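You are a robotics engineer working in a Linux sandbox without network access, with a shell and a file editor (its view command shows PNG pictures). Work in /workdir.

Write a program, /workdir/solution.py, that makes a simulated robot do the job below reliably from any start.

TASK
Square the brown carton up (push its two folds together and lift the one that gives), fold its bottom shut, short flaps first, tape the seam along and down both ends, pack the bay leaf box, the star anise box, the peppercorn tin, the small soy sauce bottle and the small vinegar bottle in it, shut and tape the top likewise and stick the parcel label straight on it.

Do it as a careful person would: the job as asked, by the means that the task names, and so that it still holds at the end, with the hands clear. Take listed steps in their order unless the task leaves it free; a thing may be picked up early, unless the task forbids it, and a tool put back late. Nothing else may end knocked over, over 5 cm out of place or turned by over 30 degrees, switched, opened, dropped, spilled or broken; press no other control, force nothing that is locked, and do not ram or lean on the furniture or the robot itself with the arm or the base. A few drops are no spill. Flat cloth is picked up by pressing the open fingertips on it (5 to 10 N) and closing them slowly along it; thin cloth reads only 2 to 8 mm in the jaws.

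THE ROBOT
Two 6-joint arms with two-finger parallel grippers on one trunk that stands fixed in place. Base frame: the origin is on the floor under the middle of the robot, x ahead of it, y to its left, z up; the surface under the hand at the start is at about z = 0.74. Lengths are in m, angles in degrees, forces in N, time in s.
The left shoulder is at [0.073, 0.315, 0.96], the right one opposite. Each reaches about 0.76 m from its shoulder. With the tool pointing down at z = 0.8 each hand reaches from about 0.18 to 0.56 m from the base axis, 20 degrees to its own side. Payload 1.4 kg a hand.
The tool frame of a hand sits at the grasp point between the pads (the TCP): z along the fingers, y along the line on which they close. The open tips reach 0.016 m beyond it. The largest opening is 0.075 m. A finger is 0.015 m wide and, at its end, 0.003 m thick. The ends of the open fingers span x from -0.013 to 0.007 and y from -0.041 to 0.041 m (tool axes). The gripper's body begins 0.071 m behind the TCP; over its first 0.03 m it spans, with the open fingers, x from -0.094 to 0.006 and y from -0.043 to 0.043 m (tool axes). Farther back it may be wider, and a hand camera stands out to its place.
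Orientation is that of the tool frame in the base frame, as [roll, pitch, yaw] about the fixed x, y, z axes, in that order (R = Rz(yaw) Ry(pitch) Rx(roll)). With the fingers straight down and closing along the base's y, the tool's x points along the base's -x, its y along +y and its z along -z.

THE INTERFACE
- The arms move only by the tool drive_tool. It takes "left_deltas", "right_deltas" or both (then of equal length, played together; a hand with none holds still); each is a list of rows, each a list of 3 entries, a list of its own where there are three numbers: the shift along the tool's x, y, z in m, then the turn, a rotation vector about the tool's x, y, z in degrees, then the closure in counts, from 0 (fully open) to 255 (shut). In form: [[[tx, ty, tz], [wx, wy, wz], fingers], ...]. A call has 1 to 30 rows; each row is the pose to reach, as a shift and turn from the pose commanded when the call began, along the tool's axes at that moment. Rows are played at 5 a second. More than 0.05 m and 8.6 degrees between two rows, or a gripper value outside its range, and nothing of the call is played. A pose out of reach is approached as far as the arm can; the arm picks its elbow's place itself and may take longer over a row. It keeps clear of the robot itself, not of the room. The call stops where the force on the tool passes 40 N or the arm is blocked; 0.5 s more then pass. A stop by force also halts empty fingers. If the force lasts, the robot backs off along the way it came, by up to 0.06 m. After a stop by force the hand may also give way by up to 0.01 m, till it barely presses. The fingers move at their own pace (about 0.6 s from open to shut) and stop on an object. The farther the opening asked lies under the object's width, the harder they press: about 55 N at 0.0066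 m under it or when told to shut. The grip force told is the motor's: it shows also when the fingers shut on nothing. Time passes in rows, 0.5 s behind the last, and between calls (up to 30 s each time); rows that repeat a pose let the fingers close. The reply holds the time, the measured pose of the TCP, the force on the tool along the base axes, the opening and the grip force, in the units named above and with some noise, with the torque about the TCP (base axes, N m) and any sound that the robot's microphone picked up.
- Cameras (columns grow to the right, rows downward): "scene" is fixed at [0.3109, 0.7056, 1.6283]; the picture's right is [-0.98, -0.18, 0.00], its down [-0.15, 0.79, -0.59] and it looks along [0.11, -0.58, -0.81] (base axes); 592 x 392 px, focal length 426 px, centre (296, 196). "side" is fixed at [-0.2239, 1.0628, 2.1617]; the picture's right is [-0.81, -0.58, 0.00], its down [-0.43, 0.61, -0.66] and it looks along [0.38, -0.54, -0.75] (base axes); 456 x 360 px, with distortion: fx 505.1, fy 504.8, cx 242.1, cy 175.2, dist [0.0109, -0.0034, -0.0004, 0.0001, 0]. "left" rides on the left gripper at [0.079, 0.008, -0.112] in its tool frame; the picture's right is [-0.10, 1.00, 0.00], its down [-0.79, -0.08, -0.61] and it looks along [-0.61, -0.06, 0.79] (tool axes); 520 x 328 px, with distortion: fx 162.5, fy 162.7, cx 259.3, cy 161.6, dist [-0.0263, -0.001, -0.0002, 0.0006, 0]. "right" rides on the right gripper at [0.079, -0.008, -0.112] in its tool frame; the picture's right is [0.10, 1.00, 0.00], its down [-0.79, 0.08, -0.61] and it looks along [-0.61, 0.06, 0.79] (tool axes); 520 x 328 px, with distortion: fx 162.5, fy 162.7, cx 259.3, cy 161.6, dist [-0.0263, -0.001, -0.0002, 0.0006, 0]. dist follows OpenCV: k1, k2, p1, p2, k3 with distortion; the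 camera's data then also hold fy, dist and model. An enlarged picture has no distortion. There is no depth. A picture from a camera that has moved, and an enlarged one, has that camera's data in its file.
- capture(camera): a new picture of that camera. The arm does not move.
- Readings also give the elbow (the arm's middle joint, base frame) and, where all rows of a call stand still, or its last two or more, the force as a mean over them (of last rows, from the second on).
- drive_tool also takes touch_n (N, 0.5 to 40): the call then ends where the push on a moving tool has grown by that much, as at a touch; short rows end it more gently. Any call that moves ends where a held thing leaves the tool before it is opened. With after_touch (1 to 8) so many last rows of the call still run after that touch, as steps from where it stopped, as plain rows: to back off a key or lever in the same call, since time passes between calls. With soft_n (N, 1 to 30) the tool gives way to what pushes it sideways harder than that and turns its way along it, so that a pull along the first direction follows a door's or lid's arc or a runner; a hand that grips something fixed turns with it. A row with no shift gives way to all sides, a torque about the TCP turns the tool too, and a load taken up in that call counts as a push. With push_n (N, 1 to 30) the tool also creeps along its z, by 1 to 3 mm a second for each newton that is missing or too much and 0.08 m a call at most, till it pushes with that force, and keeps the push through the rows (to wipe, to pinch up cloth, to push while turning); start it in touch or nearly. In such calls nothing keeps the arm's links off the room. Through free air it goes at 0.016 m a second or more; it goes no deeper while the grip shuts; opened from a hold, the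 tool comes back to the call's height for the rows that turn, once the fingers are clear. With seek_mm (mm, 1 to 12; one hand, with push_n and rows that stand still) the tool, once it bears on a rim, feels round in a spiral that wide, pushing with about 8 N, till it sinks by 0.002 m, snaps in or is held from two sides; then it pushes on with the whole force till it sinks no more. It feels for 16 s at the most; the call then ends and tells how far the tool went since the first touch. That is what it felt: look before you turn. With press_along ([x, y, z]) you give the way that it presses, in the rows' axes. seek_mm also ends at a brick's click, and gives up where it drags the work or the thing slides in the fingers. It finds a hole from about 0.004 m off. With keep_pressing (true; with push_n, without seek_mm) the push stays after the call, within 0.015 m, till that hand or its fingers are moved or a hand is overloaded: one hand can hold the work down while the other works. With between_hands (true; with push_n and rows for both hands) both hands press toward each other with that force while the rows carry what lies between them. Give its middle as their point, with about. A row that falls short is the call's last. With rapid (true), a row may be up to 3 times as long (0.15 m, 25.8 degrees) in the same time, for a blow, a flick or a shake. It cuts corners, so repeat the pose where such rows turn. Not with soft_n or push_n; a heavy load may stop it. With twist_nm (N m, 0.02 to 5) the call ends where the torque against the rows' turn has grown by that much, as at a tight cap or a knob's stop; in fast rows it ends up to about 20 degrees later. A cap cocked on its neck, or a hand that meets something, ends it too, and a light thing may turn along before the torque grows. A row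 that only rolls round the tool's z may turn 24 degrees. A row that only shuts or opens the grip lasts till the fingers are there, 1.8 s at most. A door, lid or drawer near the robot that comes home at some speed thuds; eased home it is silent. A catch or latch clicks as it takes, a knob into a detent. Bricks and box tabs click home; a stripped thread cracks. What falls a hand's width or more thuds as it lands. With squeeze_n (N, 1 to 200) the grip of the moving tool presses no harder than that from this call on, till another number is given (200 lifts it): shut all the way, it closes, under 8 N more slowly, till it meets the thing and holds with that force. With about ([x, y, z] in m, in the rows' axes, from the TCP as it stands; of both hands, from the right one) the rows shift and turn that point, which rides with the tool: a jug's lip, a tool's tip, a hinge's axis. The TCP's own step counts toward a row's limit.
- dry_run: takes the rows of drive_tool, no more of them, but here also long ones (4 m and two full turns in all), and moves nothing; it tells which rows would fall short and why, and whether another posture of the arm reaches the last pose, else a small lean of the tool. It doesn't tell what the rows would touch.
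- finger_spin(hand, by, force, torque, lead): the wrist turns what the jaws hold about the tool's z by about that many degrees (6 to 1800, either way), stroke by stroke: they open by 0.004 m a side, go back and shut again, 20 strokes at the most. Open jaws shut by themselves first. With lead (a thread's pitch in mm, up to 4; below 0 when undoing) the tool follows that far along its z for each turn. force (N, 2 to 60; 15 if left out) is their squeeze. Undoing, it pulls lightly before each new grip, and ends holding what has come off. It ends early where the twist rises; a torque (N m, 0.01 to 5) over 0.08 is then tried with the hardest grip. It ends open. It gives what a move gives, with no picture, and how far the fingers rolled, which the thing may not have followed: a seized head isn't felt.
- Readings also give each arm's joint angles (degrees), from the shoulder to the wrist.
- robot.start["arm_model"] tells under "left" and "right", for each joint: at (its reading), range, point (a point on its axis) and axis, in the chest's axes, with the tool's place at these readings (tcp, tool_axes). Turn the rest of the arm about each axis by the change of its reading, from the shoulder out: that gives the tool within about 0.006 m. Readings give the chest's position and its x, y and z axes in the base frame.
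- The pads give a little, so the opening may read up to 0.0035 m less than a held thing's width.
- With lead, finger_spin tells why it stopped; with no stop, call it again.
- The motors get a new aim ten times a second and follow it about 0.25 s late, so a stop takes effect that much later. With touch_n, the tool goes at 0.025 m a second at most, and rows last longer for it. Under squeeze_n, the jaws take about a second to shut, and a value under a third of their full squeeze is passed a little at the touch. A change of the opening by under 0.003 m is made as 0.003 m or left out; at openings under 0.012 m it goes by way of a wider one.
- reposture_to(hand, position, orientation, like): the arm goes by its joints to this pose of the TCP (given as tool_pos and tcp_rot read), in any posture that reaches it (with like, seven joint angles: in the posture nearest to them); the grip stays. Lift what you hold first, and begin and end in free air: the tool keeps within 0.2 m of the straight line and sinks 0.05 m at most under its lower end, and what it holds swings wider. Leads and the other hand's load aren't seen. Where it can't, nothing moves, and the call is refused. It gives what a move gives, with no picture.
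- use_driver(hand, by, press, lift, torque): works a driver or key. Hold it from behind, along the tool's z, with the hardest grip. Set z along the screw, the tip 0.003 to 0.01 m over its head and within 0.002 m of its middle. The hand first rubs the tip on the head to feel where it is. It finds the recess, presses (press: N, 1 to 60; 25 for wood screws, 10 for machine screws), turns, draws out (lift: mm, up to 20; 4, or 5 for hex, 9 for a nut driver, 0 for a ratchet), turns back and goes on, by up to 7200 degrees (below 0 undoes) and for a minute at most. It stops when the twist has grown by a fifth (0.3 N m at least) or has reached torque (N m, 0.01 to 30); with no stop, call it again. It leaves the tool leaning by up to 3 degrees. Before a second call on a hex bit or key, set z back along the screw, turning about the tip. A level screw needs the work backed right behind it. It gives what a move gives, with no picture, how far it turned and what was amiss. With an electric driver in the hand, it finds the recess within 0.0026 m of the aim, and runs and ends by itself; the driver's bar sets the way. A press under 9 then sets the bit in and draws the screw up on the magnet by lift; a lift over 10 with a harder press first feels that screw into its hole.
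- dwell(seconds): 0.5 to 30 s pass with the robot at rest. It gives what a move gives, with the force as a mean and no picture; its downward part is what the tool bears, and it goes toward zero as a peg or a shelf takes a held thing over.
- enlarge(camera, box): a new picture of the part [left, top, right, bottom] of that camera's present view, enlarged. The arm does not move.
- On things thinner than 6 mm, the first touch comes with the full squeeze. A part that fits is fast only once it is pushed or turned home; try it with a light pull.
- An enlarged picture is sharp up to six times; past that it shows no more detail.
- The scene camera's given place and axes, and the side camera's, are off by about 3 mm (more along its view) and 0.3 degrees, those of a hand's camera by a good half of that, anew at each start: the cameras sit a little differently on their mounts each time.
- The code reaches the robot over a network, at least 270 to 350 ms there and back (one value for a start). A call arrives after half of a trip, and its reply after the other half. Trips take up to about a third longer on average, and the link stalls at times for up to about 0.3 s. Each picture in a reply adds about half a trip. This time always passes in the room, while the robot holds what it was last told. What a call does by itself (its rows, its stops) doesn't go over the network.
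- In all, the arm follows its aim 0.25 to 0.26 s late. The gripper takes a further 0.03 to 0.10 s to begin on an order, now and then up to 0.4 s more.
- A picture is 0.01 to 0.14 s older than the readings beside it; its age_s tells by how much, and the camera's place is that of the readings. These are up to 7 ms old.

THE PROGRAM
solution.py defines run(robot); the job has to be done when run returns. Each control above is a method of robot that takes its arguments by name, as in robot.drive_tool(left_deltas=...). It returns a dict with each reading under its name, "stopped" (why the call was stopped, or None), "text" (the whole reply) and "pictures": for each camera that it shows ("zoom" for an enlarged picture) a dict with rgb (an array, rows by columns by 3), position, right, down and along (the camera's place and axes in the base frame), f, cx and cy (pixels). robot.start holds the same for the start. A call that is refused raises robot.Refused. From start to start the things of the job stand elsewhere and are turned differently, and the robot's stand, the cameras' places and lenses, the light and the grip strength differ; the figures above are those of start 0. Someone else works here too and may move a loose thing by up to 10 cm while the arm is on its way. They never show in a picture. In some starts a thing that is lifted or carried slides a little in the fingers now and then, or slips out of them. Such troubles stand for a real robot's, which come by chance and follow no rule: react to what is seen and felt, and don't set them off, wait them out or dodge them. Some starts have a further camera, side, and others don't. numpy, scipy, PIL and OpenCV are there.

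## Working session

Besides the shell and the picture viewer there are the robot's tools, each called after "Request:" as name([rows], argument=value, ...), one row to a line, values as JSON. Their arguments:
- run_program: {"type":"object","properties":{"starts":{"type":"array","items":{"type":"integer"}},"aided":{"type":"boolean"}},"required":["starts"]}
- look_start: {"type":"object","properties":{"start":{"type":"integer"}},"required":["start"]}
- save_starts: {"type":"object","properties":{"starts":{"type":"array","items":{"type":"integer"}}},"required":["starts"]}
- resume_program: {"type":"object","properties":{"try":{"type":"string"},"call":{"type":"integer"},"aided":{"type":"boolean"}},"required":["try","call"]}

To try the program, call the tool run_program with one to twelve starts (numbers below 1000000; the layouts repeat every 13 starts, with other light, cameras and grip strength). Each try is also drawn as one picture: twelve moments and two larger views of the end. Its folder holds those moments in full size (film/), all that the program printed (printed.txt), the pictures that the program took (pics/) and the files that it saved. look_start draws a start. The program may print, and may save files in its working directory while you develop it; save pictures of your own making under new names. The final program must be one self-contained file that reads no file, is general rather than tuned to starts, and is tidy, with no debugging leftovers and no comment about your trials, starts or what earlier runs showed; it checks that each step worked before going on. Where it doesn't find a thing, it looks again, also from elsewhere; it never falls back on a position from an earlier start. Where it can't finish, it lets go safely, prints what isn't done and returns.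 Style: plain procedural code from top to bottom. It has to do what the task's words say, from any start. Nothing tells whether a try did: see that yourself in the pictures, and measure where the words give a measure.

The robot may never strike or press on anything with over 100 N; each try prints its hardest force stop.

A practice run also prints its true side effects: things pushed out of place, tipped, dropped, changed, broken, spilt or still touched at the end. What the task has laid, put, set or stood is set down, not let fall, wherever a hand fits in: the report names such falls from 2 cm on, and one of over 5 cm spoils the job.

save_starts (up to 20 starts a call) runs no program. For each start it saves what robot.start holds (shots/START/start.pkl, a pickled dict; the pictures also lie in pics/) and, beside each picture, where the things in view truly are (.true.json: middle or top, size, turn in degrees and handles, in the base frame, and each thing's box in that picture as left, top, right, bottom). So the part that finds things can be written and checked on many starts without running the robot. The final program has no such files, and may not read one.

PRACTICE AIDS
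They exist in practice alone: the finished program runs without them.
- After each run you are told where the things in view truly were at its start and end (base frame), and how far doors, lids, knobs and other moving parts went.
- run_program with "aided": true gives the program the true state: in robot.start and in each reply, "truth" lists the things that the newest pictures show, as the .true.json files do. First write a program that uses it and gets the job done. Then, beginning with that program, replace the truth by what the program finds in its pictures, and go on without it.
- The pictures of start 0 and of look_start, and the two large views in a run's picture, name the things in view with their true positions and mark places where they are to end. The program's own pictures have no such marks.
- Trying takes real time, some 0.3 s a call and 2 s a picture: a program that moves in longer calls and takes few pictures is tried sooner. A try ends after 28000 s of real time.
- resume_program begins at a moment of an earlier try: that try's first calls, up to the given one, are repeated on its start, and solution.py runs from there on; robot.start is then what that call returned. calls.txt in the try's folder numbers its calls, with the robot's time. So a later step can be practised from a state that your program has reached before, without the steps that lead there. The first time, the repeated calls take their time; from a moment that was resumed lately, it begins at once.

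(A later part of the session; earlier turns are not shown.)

```bash
cd /workdir && cat new/i_open.py new/j_flaps.py | grep -v "#dbg"
```

```text
# ---------------------------------------------------------------- squaring the carton up and standing it up

FOLD_AXES = {"left": aim([0.25, -0.25, -1], [0, 1, -0.25]), "right": aim([0.3, 0.65, -1], [0, 1, 0.65])}
OUTSIDE = {"left": 0.132, "right": -0.287}


def beside_fold(hand, y, z):
    return S["things"]["carton"] @ tip_at([S["on fold"], y, z], FOLD_AXES[hand])


def room_at_folds(shift, x):
    """The room that the hands have at the folds, at x along them, if the flat carton is shifted to the right."""
    C, blocks = S["things"]["carton"], room("carton")[1:]
    return min(0.7, *[ease(hand, C @ tip_at([x, y - shift, 0], FOLD_AXES[hand])[None], blocks, spare=0.03, touch=0)[0] for hand, y in OUTSIDE.items()])


def draw_aside(shift):
    """Presses the right fingertips on the flat carton and draws it to the right."""
    S["on fold"] = 0.0
    travel("right", beside_fold("right", -0.19, 0.045), room(), 0.0)
    if look_again("carton"):
        C = S["things"]["carton"]
        for y, z, force in [(0, 0.02, 0), (0, 0.006, 3)] + [(y, 0.006, 6) for y in np.linspace(0, shift, 5)] + [(shift, 0.045, 0)]:
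            servo({"right": effort(beside_fold("right", -0.19 - y, z), -force * (UP + 0.4 * (y > 0) * C[:3, 1]), free=UP * (force > 0))})
        S["things"]["carton"] = C @ pose(-shift * Y)
        look_again("carton")


def come_to_folds():
    """Takes the shut fingertips to just over the table beside both folds; the carton is first drawn off things that stand too near."""
    options = list(itertools.product(np.arange(0, 0.11, 0.01), (-0.012, 0.0, -0.02, 0.012, 0.02)))
    for _ in range(6):
        shift, S["on fold"] = max(options, key=lambda option: room_at_folds(*option) - option[0] - 0.25 * (option[0] > 0))
        if shift:
            draw_aside(shift)
            continue
        for hand in ("right", "left"):
            travel(hand, beside_fold(hand, OUTSIDE[hand], 0.045), room(), 0.0)
        if look_again("carton"):
            return
    raise Trouble("the hands do not get to the carton's folds")


def feel_table():
    """Rests the fingertips on the table beside both folds, and puts the arms' measure right by it; returns how high the tips read."""
    come_to_folds()
    for z in (-0.012, -0.022, -0.032):
        together({hand: [beside_fold(hand, OUTSIDE[hand], z)] for hand in HANDS}, 0.008)
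        if all(tip_of(hand)[2] > TABLE + z + 0.008 for hand in HANDS):
            break
    together({hand: [beside_fold(hand, OUTSIDE[hand], tip_of(hand)[2] - TABLE - 0.006)] for hand in HANDS}, 0.008)
    solve_flaws(*S["survey"], [(hand, read_pose(hand), TABLE) for hand in HANDS])
    S["told"] = {hand: truly(hand, S["sent"][hand]) for hand in HANDS}
    pictures = [dict(picture, T=camera_pose(picture)) for picture in S["last seen in"]]
    S["things"]["carton"] = search("carton", pictures, S["things"]["carton"][:3, 3], 0.02)[0]
    return {hand: tip_of(hand)[2] - TABLE for hand in HANDS}


def keep_heights(heights, shifts=dict.fromkeys(HANDS, NONE), tries=1):
    """Shifts the hands and brings their fingertips to these heights above the table."""
    for _ in range(tries):
        misses = {hand: TABLE + heights[hand] - tip_of(hand)[2] for hand in HANDS}
        if tries > 1 and max(map(abs, misses.values())) < 0.0005:
            break
        together({hand: [moved(told(hand), shifts[hand] + misses[hand] * UP)] for hand in HANDS}, 0.005)


def fold_arc(R, angle):
    """The right tool, which met the flat carton's fold at R, where that fold is when the walls have opened by an angle."""
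    C = S["things"]["carton"]
    shift = 0.15 * (1 - cos(angle)) * C[:3, 1] + (0.15 * sin(angle) - 0.017 * angle / 90) * UP
    return pose(R[:3, 3] + shift, rot(C[:3, 0], 0.3 * min(angle, 70)) @ R[:3, :3])


def break_fold(ground, height, force):
    """Pushes the folds together, the right one at a height, and lifts that one; tells how it went and where both tools met the folds."""
    across, heights = S["things"]["carton"][:3, 1], {"left": ground["left"] - 0.0005, "right": ground["right"] + height}
    together({"left": [beside_fold("left", 0.128, heights["left"])], "right": [beside_fold("right", -0.28, heights["right"])]}, 0.008)
    keep_heights(heights, tries=6)
    for _ in range(4):
        keep_heights(heights, {"left": -0.006 * across, "right": 0.008 * across})
    keep_heights(heights, tries=5)
    L, R = here("left"), here("right")

    def span():
        return np.linalg.norm(tip_of("left") - tip_of("right"))

    def squeeze(angle, push):
        together({"left": [pushing("left", L, -0.85 * push * across - 2 * UP)], "right": [pushing("right", fold_arc(R, angle), push * (across - 0.05 * UP))]}, 0.008)

    squeeze(0, 7)
    flat = span()
    outcome = "over" if flat < 0.354 else None
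    for angle, push in ((7, 12), (10, force), (22, 0.8 * force), (34, 8)):
        if outcome is None:
            squeeze(angle, push)
            outcome = "over" if flat - span() > 0.01 + angle / 2000 else None
    if outcome is None and flat - span() > 0.0065:
        return "open", L, R
    R = moved(R, 0.02 * UP * (outcome == "over"))
    together({"left": [pushing("left", L, -4 * across - 2 * UP)], "right": [pushing("right", R, 3 * across)]}, 0.008)
    together({"left": [L, beside_fold("left", OUTSIDE["left"], 0.02)], "right": [R, beside_fold("right", OUTSIDE["right"], 0.025)]}, 0.008)
    return outcome, L, R


def lean_over(L, R):
    """Opens the walls on and leans them far over the other way, until their creases keep them square.

    The left hand leans out of their way, off the table, where it would stick; the carton slides to the right as far as that hand needs room."""
    C = S["things"]["carton"]
    ahead, across = C[:3, 0], C[:3, 1]
    way_back = 0.003 * np.arange(11)[:, None] * (across + 1.5 * UP)

    def left(slide, lean, up=0.008):
        return tip_at(apply(L, TIP) - slide * across + up * UP, rot(ahead, -lean) @ L[:3, :3])

    def right(slide, angle):
        return moved(fold_arc(R, angle), -slide * across), max(3, 8 - angle / 20) * rot(ahead, -24) @ across

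    blocks = room("carton")[1:]
    slide = max(np.arange(0, 0.13, 0.01), key=lambda s: min(0.7, *ease("left", moved(left(s, 40, 0), way_back), blocks, spare=0.04, touch=0)) - s)
    play({"right": [pushing("right", *right(0, angle)) for angle in np.linspace(37, 56, 7)]})
    steps = [(s, 0) for s in np.linspace(0, slide, math.ceil(slide / 0.025) + 1)] + [(slide, lean) for lean in (13, 27, 40)]
    for s, lean in steps:
        S["trim"]["right"] = NONE
        servo({"left": effort(left(s, lean), -4 * across), "right": effort(*right(s, 56))})
    servo({"left": effort(left(slide, 40, 0), -4 * across - 3 * UP)})
    play({"right": [pushing("right", *right(slide, angle)) for angle in np.linspace(59, 122, 20)]})
    S["things"]["carton"] = tipped((tip_of("left") - S["on fold"] * ahead - 0.113 * across)[:2], yaw_of(C), 0)
    S["upper"], S["lower"] = dict(OPEN), dict(OPEN)
    for _ in range(4):
        wait(30)
    play({"right": [moved(here("right"), s * (0.08 * UP - 0.1 * across)) for s in np.linspace(0, 1, 12)], "left": list(moved(here("left"), way_back))})


def square_up():
    if not S["upper"]:
        ground, height, force = feel_table(), 0.0085, 18
        for _ in range(12):
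            outcome, L, R = break_fold(ground, height, force)
            if outcome == "open":
                break
            height, force = (height - 0.0014, force) if outcome == "over" else (height + 0.0009, 21)
            look_again("carton")
        else:
            raise Trouble("the carton does not open")
        lean_over(L, R)
    find_carton()
    if abs(S["shear"]) > 22:
        raise Trouble("the carton does not stay square")


def long_flap_grips(names, slants, deep):
    """Ways to pinch the open carton's long flaps with the fingers clear of the other flaps and the gripper's body clear of all, as arguments for flap_grip."""
    own = hand_balls(0.045)

    def clear(option, balls, but):
        return (gaps(apply(flap_grip(*option), balls[:, :3]), carton_blocks(pose(), OPEN, SHUT, but)) - balls[:, 3]).min()

    options = itertools.product(names, [0], np.arange(-0.06, 0.07, 0.02), slants, (1, -1), [deep])
    return [option for option in options if clear(option, own, option[:1]) > 0.02 and clear(option, own[own[:, 2] < -0.07], ()) > 0.006]


def room_for(B, grips, blocks):
    """The room that each hand has for each of some grips on the carton at B."""
    return np.array([np.minimum(*[ease(hand, T, blocks, (), 0.045) for T in (B @ grips, backed(B @ grips, 0.06))]) for hand in HANDS])


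def landings(height, grips):
    """Places from which the standing carton can be slid on, and the room that the hands have there for some grips."""
    W, score, _ = good_places(SLIDING_NEEDS, height, np.arange(-15, 46, 15), 0.04)
    score = np.minimum(score, [between_arms(T) for T in W])
    W = W[score > min(0.7, score.max() - 0.1)]
    return W, np.array([room_for(T, grips, room("carton")) for T in W])


def best_tipping(B, first, W, there, flaws, way_of):
    """The room, the hand, the grip's number and the landing for tipping the carton up from B; way_of gives the tool's poses for a landing and a grip."""
    score, blocks, choices = np.minimum(there, first), room("carton"), []
    flaws = flaws + 0.4 * np.linalg.norm(W[:, :2, 3] - B[:2, 3], axis=1)[:, None, None]
    for w, h, k in zip(*np.unravel_index(np.argsort(flaws - np.minimum(score, 0.8), None)[:60:3], score.shape)):
        least = min(score[w, h, k], ease(HANDS[h], way_of(W[w], k), blocks).min())
        choices.append((min(least, 0.8) - flaws[w, 0, k], least, HANDS[h], k, W[w]))
    return max(choices, key=lambda choice: choice[0])[1:]


def hooking(B, W, option, tilt, tips):
    """Poses of a tool that comes at the lying carton's highest flap with a tilt, lifts it until the two are in line, and tips the carton up to W."""
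    yaw, path = math.degrees(math.atan2(-B[1, 2], -B[0, 2])), []
    for tip in tips:
        pivot, share = B[:2, 3] - B[:2, 2] * (ON_FLAPS * (1 - cos(tip)) + ON_SIDE * sin(tip)), ramp(tip, tilt, 90)
        share = share * share * (3 - 2 * share)
        carton = tipped(pivot + share * (W[:2, 3] - pivot), yaw + share * (yaw_of(W) - yaw), tip, 0.012 * min(1, 5 * share))
        path.append(carton @ flap_grip(*option, max(tilt - tip, 0)))


def stand_up():
    """Hooks the lying carton's highest flap and stands the carton on the flaps of its other end."""
    options = [(option, tilt) for option in long_flap_grips(["far"], range(-60, 61, 15), 0.014) for tilt in (20, 30, 40)]
    flaws = np.array([tilt / 150 + 2 * abs(option[2]) + abs(option[3]) / 400 for option, tilt in options])
    W, there = landings(ON_FLAPS, np.array([flap_grip(*option) for option, _ in options]))
    for _ in range(5):
        B = S["things"]["carton"]
        first = room_for(B, np.array([flap_grip(*option, tilt) for option, tilt in options]), room("far"))
        _, hand, k, landing = best_tipping(B, first, W, there, flaws, lambda T, k: hooking(B, T, *options[k], (30, 45, 60, 75, 90)))
        option, tilt = options[k]
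        rest(OTHER[hand])
        travel(hand, backed(B @ flap_grip(*option, tilt), 0.06), room(), 0.05)
        if find_carton():
            break
    B = S["things"]["carton"]
    settle(hand, backed(B @ flap_grip(*option, tilt), 0.06))
    go(hand, told(hand) @ pose([0, 0, 0.06]), step=0.012)
    for tip in range(10, tilt + 1, 10):
        S["opening"][hand] = 0.012 + 0.04 * sin(tilt - tip) / cos(tilt - tip)
        go(hand, *hooking(B, landing, option, tilt, (tip - 5, tip)), step=0.012)
    jaws(hand, 0.0, squeeze_n=20)
    if not 0.0015 < width(hand) < 0.006:
        raise Trouble("the carton's flap was missed")
    expect(landing, OPEN, OPEN)
    play({hand: list(hooking(B, landing, option, tilt, np.linspace(tilt, 90, 22)[1:]))})
    go(hand, moved(told(hand), -0.014 * UP), step=0.004)
    let_flaps_go([hand], 0.03)


def stand_on_flaps():
    if not stands():
        stand_up()
        find_carton()
    if not stands():
        raise Trouble("the carton has fallen back")


# ---------------------------------------------------------------- folding the flaps

SHORT_GRIPS = {hand: flap_grip(hand, 0, 0, -30 * SIDE[hand], SIDE[hand], 0.015) for hand in HANDS}
SLIDING_NEEDS = [(hand, T, 0.045, None) for hand in HANDS for T in (SHORT_GRIPS[hand], backed(SHORT_GRIPS[hand], 0.06))]
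PAD_GAP = 0.04


def pad_pose(hand, angle, off=0.001):
    """The tool, in the carton's frame, with the pad of its outer finger on the short flap of its side."""
    s = SIDE[hand]
    lean = np.interp(angle, [95, 145], [22, 8]) if hand == "left" else 34
    R = aim([0.13, -s * sin(lean), -cos(lean)], Y)
    place = apply(flap_frame(hand, angle), [-0.028 * s, CARD + off, np.interp(angle, [90, 140], [0.053, 0.043])])
    return tip_at(place, R, TIP + s * PAD_GAP / 2 * Y)


def corner_grip(name, angle, slant):
    """The left hand, in the carton's frame, pinching a long flap at its left corner."""
    s = 1 if name == "near" else -1
    return flap_grip(name, angle, 0.092 * s, slant * s, -s, 0.02)


def between_arms(B):
    """The room between the arms when they pinch the short flaps of the carton at B."""
    return min(ease("left", backed(B @ SHORT_GRIPS["left"], back)[None], (), outline("right", backed(B @ SHORT_GRIPS["right"], back)), 0.045)[0] for back in (0, 0.06))


def good_places(needs, height, yaws, step, avoid=(), leftmost=0.21):
    """Places for the standing carton that leave room for tool poses in its frame, each as (hand, pose or a choice of poses, opening, load).

    Returns them with the least and the mean of that room."""
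    near, blocks = S["edges"][0] - 0.04 * (height == ON_BOTTOM), room("carton")
    B = flat_poses(lattice((0.34, -0.16), (0.55, leftmost), step, yaws), TABLE + height)
    rim = np.vstack([np.linspace([s * 0.08, -0.115, 0], [s * 0.08, 0.115, 0], 7) for s in (-1, 0, 1)]) + (0.012 - height) * UP
    rim = B[:, None, :3, 3] + rim @ B[:, :3, :3].transpose(0, 2, 1)
    score = np.minimum((rim[..., 0].min(1) - near) / 0.025, np.minimum(gaps(rim, blocks[1:] + list(avoid)).min(1) / 0.04, 1))
    total = score.copy()
    for hand, T, opening, load in needs:
        B, score, total = (v[score >= min(0.15, score.max())] for v in (B, score, total))
        own = np.max([ease(hand, B @ one, blocks, (), opening, load) for one in T.reshape(-1, 4, 4)], 0)
        score, total = np.minimum(score, own), total + own
    return B, score, total / (1 + len(needs))


def best_place(needs, height, yaws, further=None, step=0.0125, **limits):
    """The best of the good places and the room it leaves; the best few are also judged by the function further."""
    B, score, mean = good_places(needs, height, yaws, step, **limits)
    if further:
        numbers = np.column_stack([B[:, :2, 3], [6 * yaw_of(T) for T in B], np.arange(len(B))])
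        few = [int(pick[3]) for pick in peaks(numbers, score + mean / 2, min(36, len(B)), 0.02)]
        B, score, mean = B[few], np.minimum(score[few], [further(T) for T in B[few]]), mean[few]
    k = (score + mean / 2).argmax()
    return B[k], score[k]


def folding_needs(slant):
    needs = [(hand, T, PAD_GAP, None) for hand in HANDS for T in (SHORT_GRIPS[hand], backed(SHORT_GRIPS[hand], 0.055), pad_pose(hand, 0), pad_pose(hand, 98))]
    needs += [("left", corner_grip(name, angle, slant), 0.004, None) for name in ("far", "near") for angle in (78, 0, 45)]
    return needs + [("left", pad_pose("left", 150), PAD_GAP, None), ("left", backed(corner_grip("near", 0, slant), 0.05), 0.04, None)]


def folding_place(height):
    places = {slant: best_place(folding_needs(slant), height, np.arange(-10, 46, 5)) for slant in (80, 70)}
    S["slant"] = max(places, key=lambda slant: places[slant][1] + slant / 100)
    return places[S["slant"]][0]


def pinch(grips, squeeze):
    """Grips flaps of the standing carton, given for each hand as the tool's pose in the carton's frame."""
    for _ in range(5):
        for hand, grip in grips.items():
            T = backed(S["things"]["carton"] @ grip, 0.06)
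            if len(grips) > 1 and hand == "left" and ease(hand, T[None], (), other_arm(hand), 0.045, spare=0.05)[0] < ease(hand, T[None], ())[0]:
                rest("right")
            travel(hand, T, room(), 0.045)
        if not find_carton(grips):
            continue
        goals = {hand: S["things"]["carton"] @ grip for hand, grip in grips.items()}
        together({hand: [backed(T, 0.045), backed(T, 0.004)] for hand, T in goals.items()}, 0.012)
        for hand, T in goals.items():
            settle(hand, T, 4)
        S["opening"].update(dict.fromkeys(grips, 0.0))
        play({hand: [told(hand)] * 2 for hand in grips}, squeeze_n=squeeze)
        if all(0.0015 < width(hand) < 0.006 for hand in grips):
            return
        let_flaps_go(grips, 0.045)
    raise Trouble("a flap of the carton could not be gripped")


def let_flaps_go(hands, opening, back=0.06):
    S["opening"].update(dict.fromkeys(hands, opening))
    play({hand: [told(hand)] * 2 for hand in hands})
    together({hand: [backed(told(hand), back)] for hand in hands}, 0.015)


def slide_to(W):
    """Pinches both short flaps, which squares the open carton, and slides it to W."""
    pinch(SHORT_GRIPS, 30)
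    for T in line(S["things"]["carton"], W, 0.02, 5.0) + [W]:
        servo({hand: effort(T @ SHORT_GRIPS[hand], -1.5 * UP, free=UP) for hand in HANDS})
    S["things"]["carton"] = W


def push_short_flap(hand, angles, held):
    """Folds the short flap that a hand pinches with the pad of its outer finger, while the other hand holds the carton at the pose held."""
    B = S["things"]["carton"]
    jaws(hand, PAD_GAP)
    go(hand, B @ pad_pose(hand, 0, 0.019), step=0.012)
    S["trim"][hand] = NONE
    for angle in angles:
        force = -np.interp(angle, [0, 12, 40, 75, 100, 140], [0, 1.5, 6.5, 6.5, 5, 5.5]) * (B @ flap_frame(hand, angle))[:3, 1]
        servo({hand: effort(B @ pad_pose(hand, angle), force), OTHER[hand]: effort(held, -2 * UP - force * (X + Y), free=UP)})
    S["upper"][hand] = 90


def pinch_long_flap(name):
    """Pinches a long flap at its left corner; returns the tool's pose in that flap's frame."""
    grip = corner_grip(name, S["upper"][name], S["slant"])
    pinch({"left": grip}, 55)
    B, F = S["things"]["carton"], flap_frame(name, S["upper"][name])
    miss = (B @ F)[:3, :3].T @ (here("left")[:3, 3] - (B @ grip)[:3, 3])
    S["things"]["carton"] = moved(B, miss[1] * (B @ F)[:3, 1] * (X + Y))
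    return moved(inv(F) @ grip, miss * (X + UP))


def drag(name, grip, W):
    """Slides the carton to W by the long flap that the left hand pinches, and lets that go."""
    play({"left": [T @ flap_frame(name, S["upper"][name]) @ grip for T in line(S["things"]["carton"], W, 0.008, 2.5)]})
    S["things"]["carton"] = W
    let_flaps_go(["left"], 0.025, 0.038)
    go("left", moved(told("left"), 0.045 * UP), step=0.015)


def roll_long_flap(name, grip, angles, most=0):
    """Turns the long flap that the left hand pinches through angles, pressing the carton down; most is how far it has been bent before."""
    path = []
    for angle in angles:
        most, F = max(most, angle), S["things"]["carton"] @ flap_frame(name, angle)
        moment = max(0, min(0.4, 0.015 * most) - 0.0125 * (most - angle))
        path.append(pushing("left", F @ grip, -18 * moment * UP, F[:3, 0] * moment * (1 - 18 * grip[2, 3] * sin(angle))))
    play({"left": path})
    S["upper"][name] = angle


def crease_long_flap(name, grip, start):
    roll_long_flap(name, grip, np.arange(start, 81, 2.5))
    wait(10)
    roll_long_flap(name, grip, np.arange(76, 45, -3), 80)


def fold_left_flap(W):
    """Squares the carton at W and bends its left short flap so far that it stays flat; the right hand keeps hold of the other."""
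    slide_to(W)
    push_short_flap("left", (0, 12, 24, 36, 48, 62, 76, 90, 105, 120, 134, 146, 150), W @ SHORT_GRIPS["right"])
    wait(12)
    together({"left": [W @ pad_pose("left", angle) for angle in (120, 95, 70)] + [backed(W @ pad_pose("left", 70), 0.06)],
              "right": [W @ SHORT_GRIPS["right"]]}, 0.015)


def fold_right_flap():
    """Holds the right short flap down until the far flap is over it, and creases that one."""
    grip = pinch_long_flap("far")
    push_short_flap("right", (0, 12, 24, 36, 48, 62, 76, 90, 100), S["things"]["carton"] @ flap_frame("far", 0) @ grip)
    roll_long_flap("far", grip, np.arange(2.5, 46, 2.5))
    go("right", backed(told("right"), 0.09), step=0.015)
    rest("right")
    crease_long_flap("far", grip, 47.5)
    let_flaps_go(["left"], 0.025)


def fold_flaps(height):
    """Folds the standing carton's upper short flaps in and creases the long ones, which stay half shut, and takes it to where it is taped."""
    W = folding_place(height)
    S["taping place"] = taping_place(height)
    if not S["upper"]["left"]:
        fold_left_flap(W)
    elif not S["upper"]["right"]:
        pinch({"right": SHORT_GRIPS["right"]}, 30)
    if not S["upper"]["right"]:
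        fold_right_flap()
    grip = pinch_long_flap("near")
    crease_long_flap("near", grip, S["upper"]["near"] + 2.5)
    drag("near", grip, S["taping place"])
```

```bash
cd /workdir && cp solution.py final_v2.py && cp -r new new_bak116 && md5sum solution.py
```

```text
ac22b50ef9a7f9b50257565fce6dcdd0  solution.py
```

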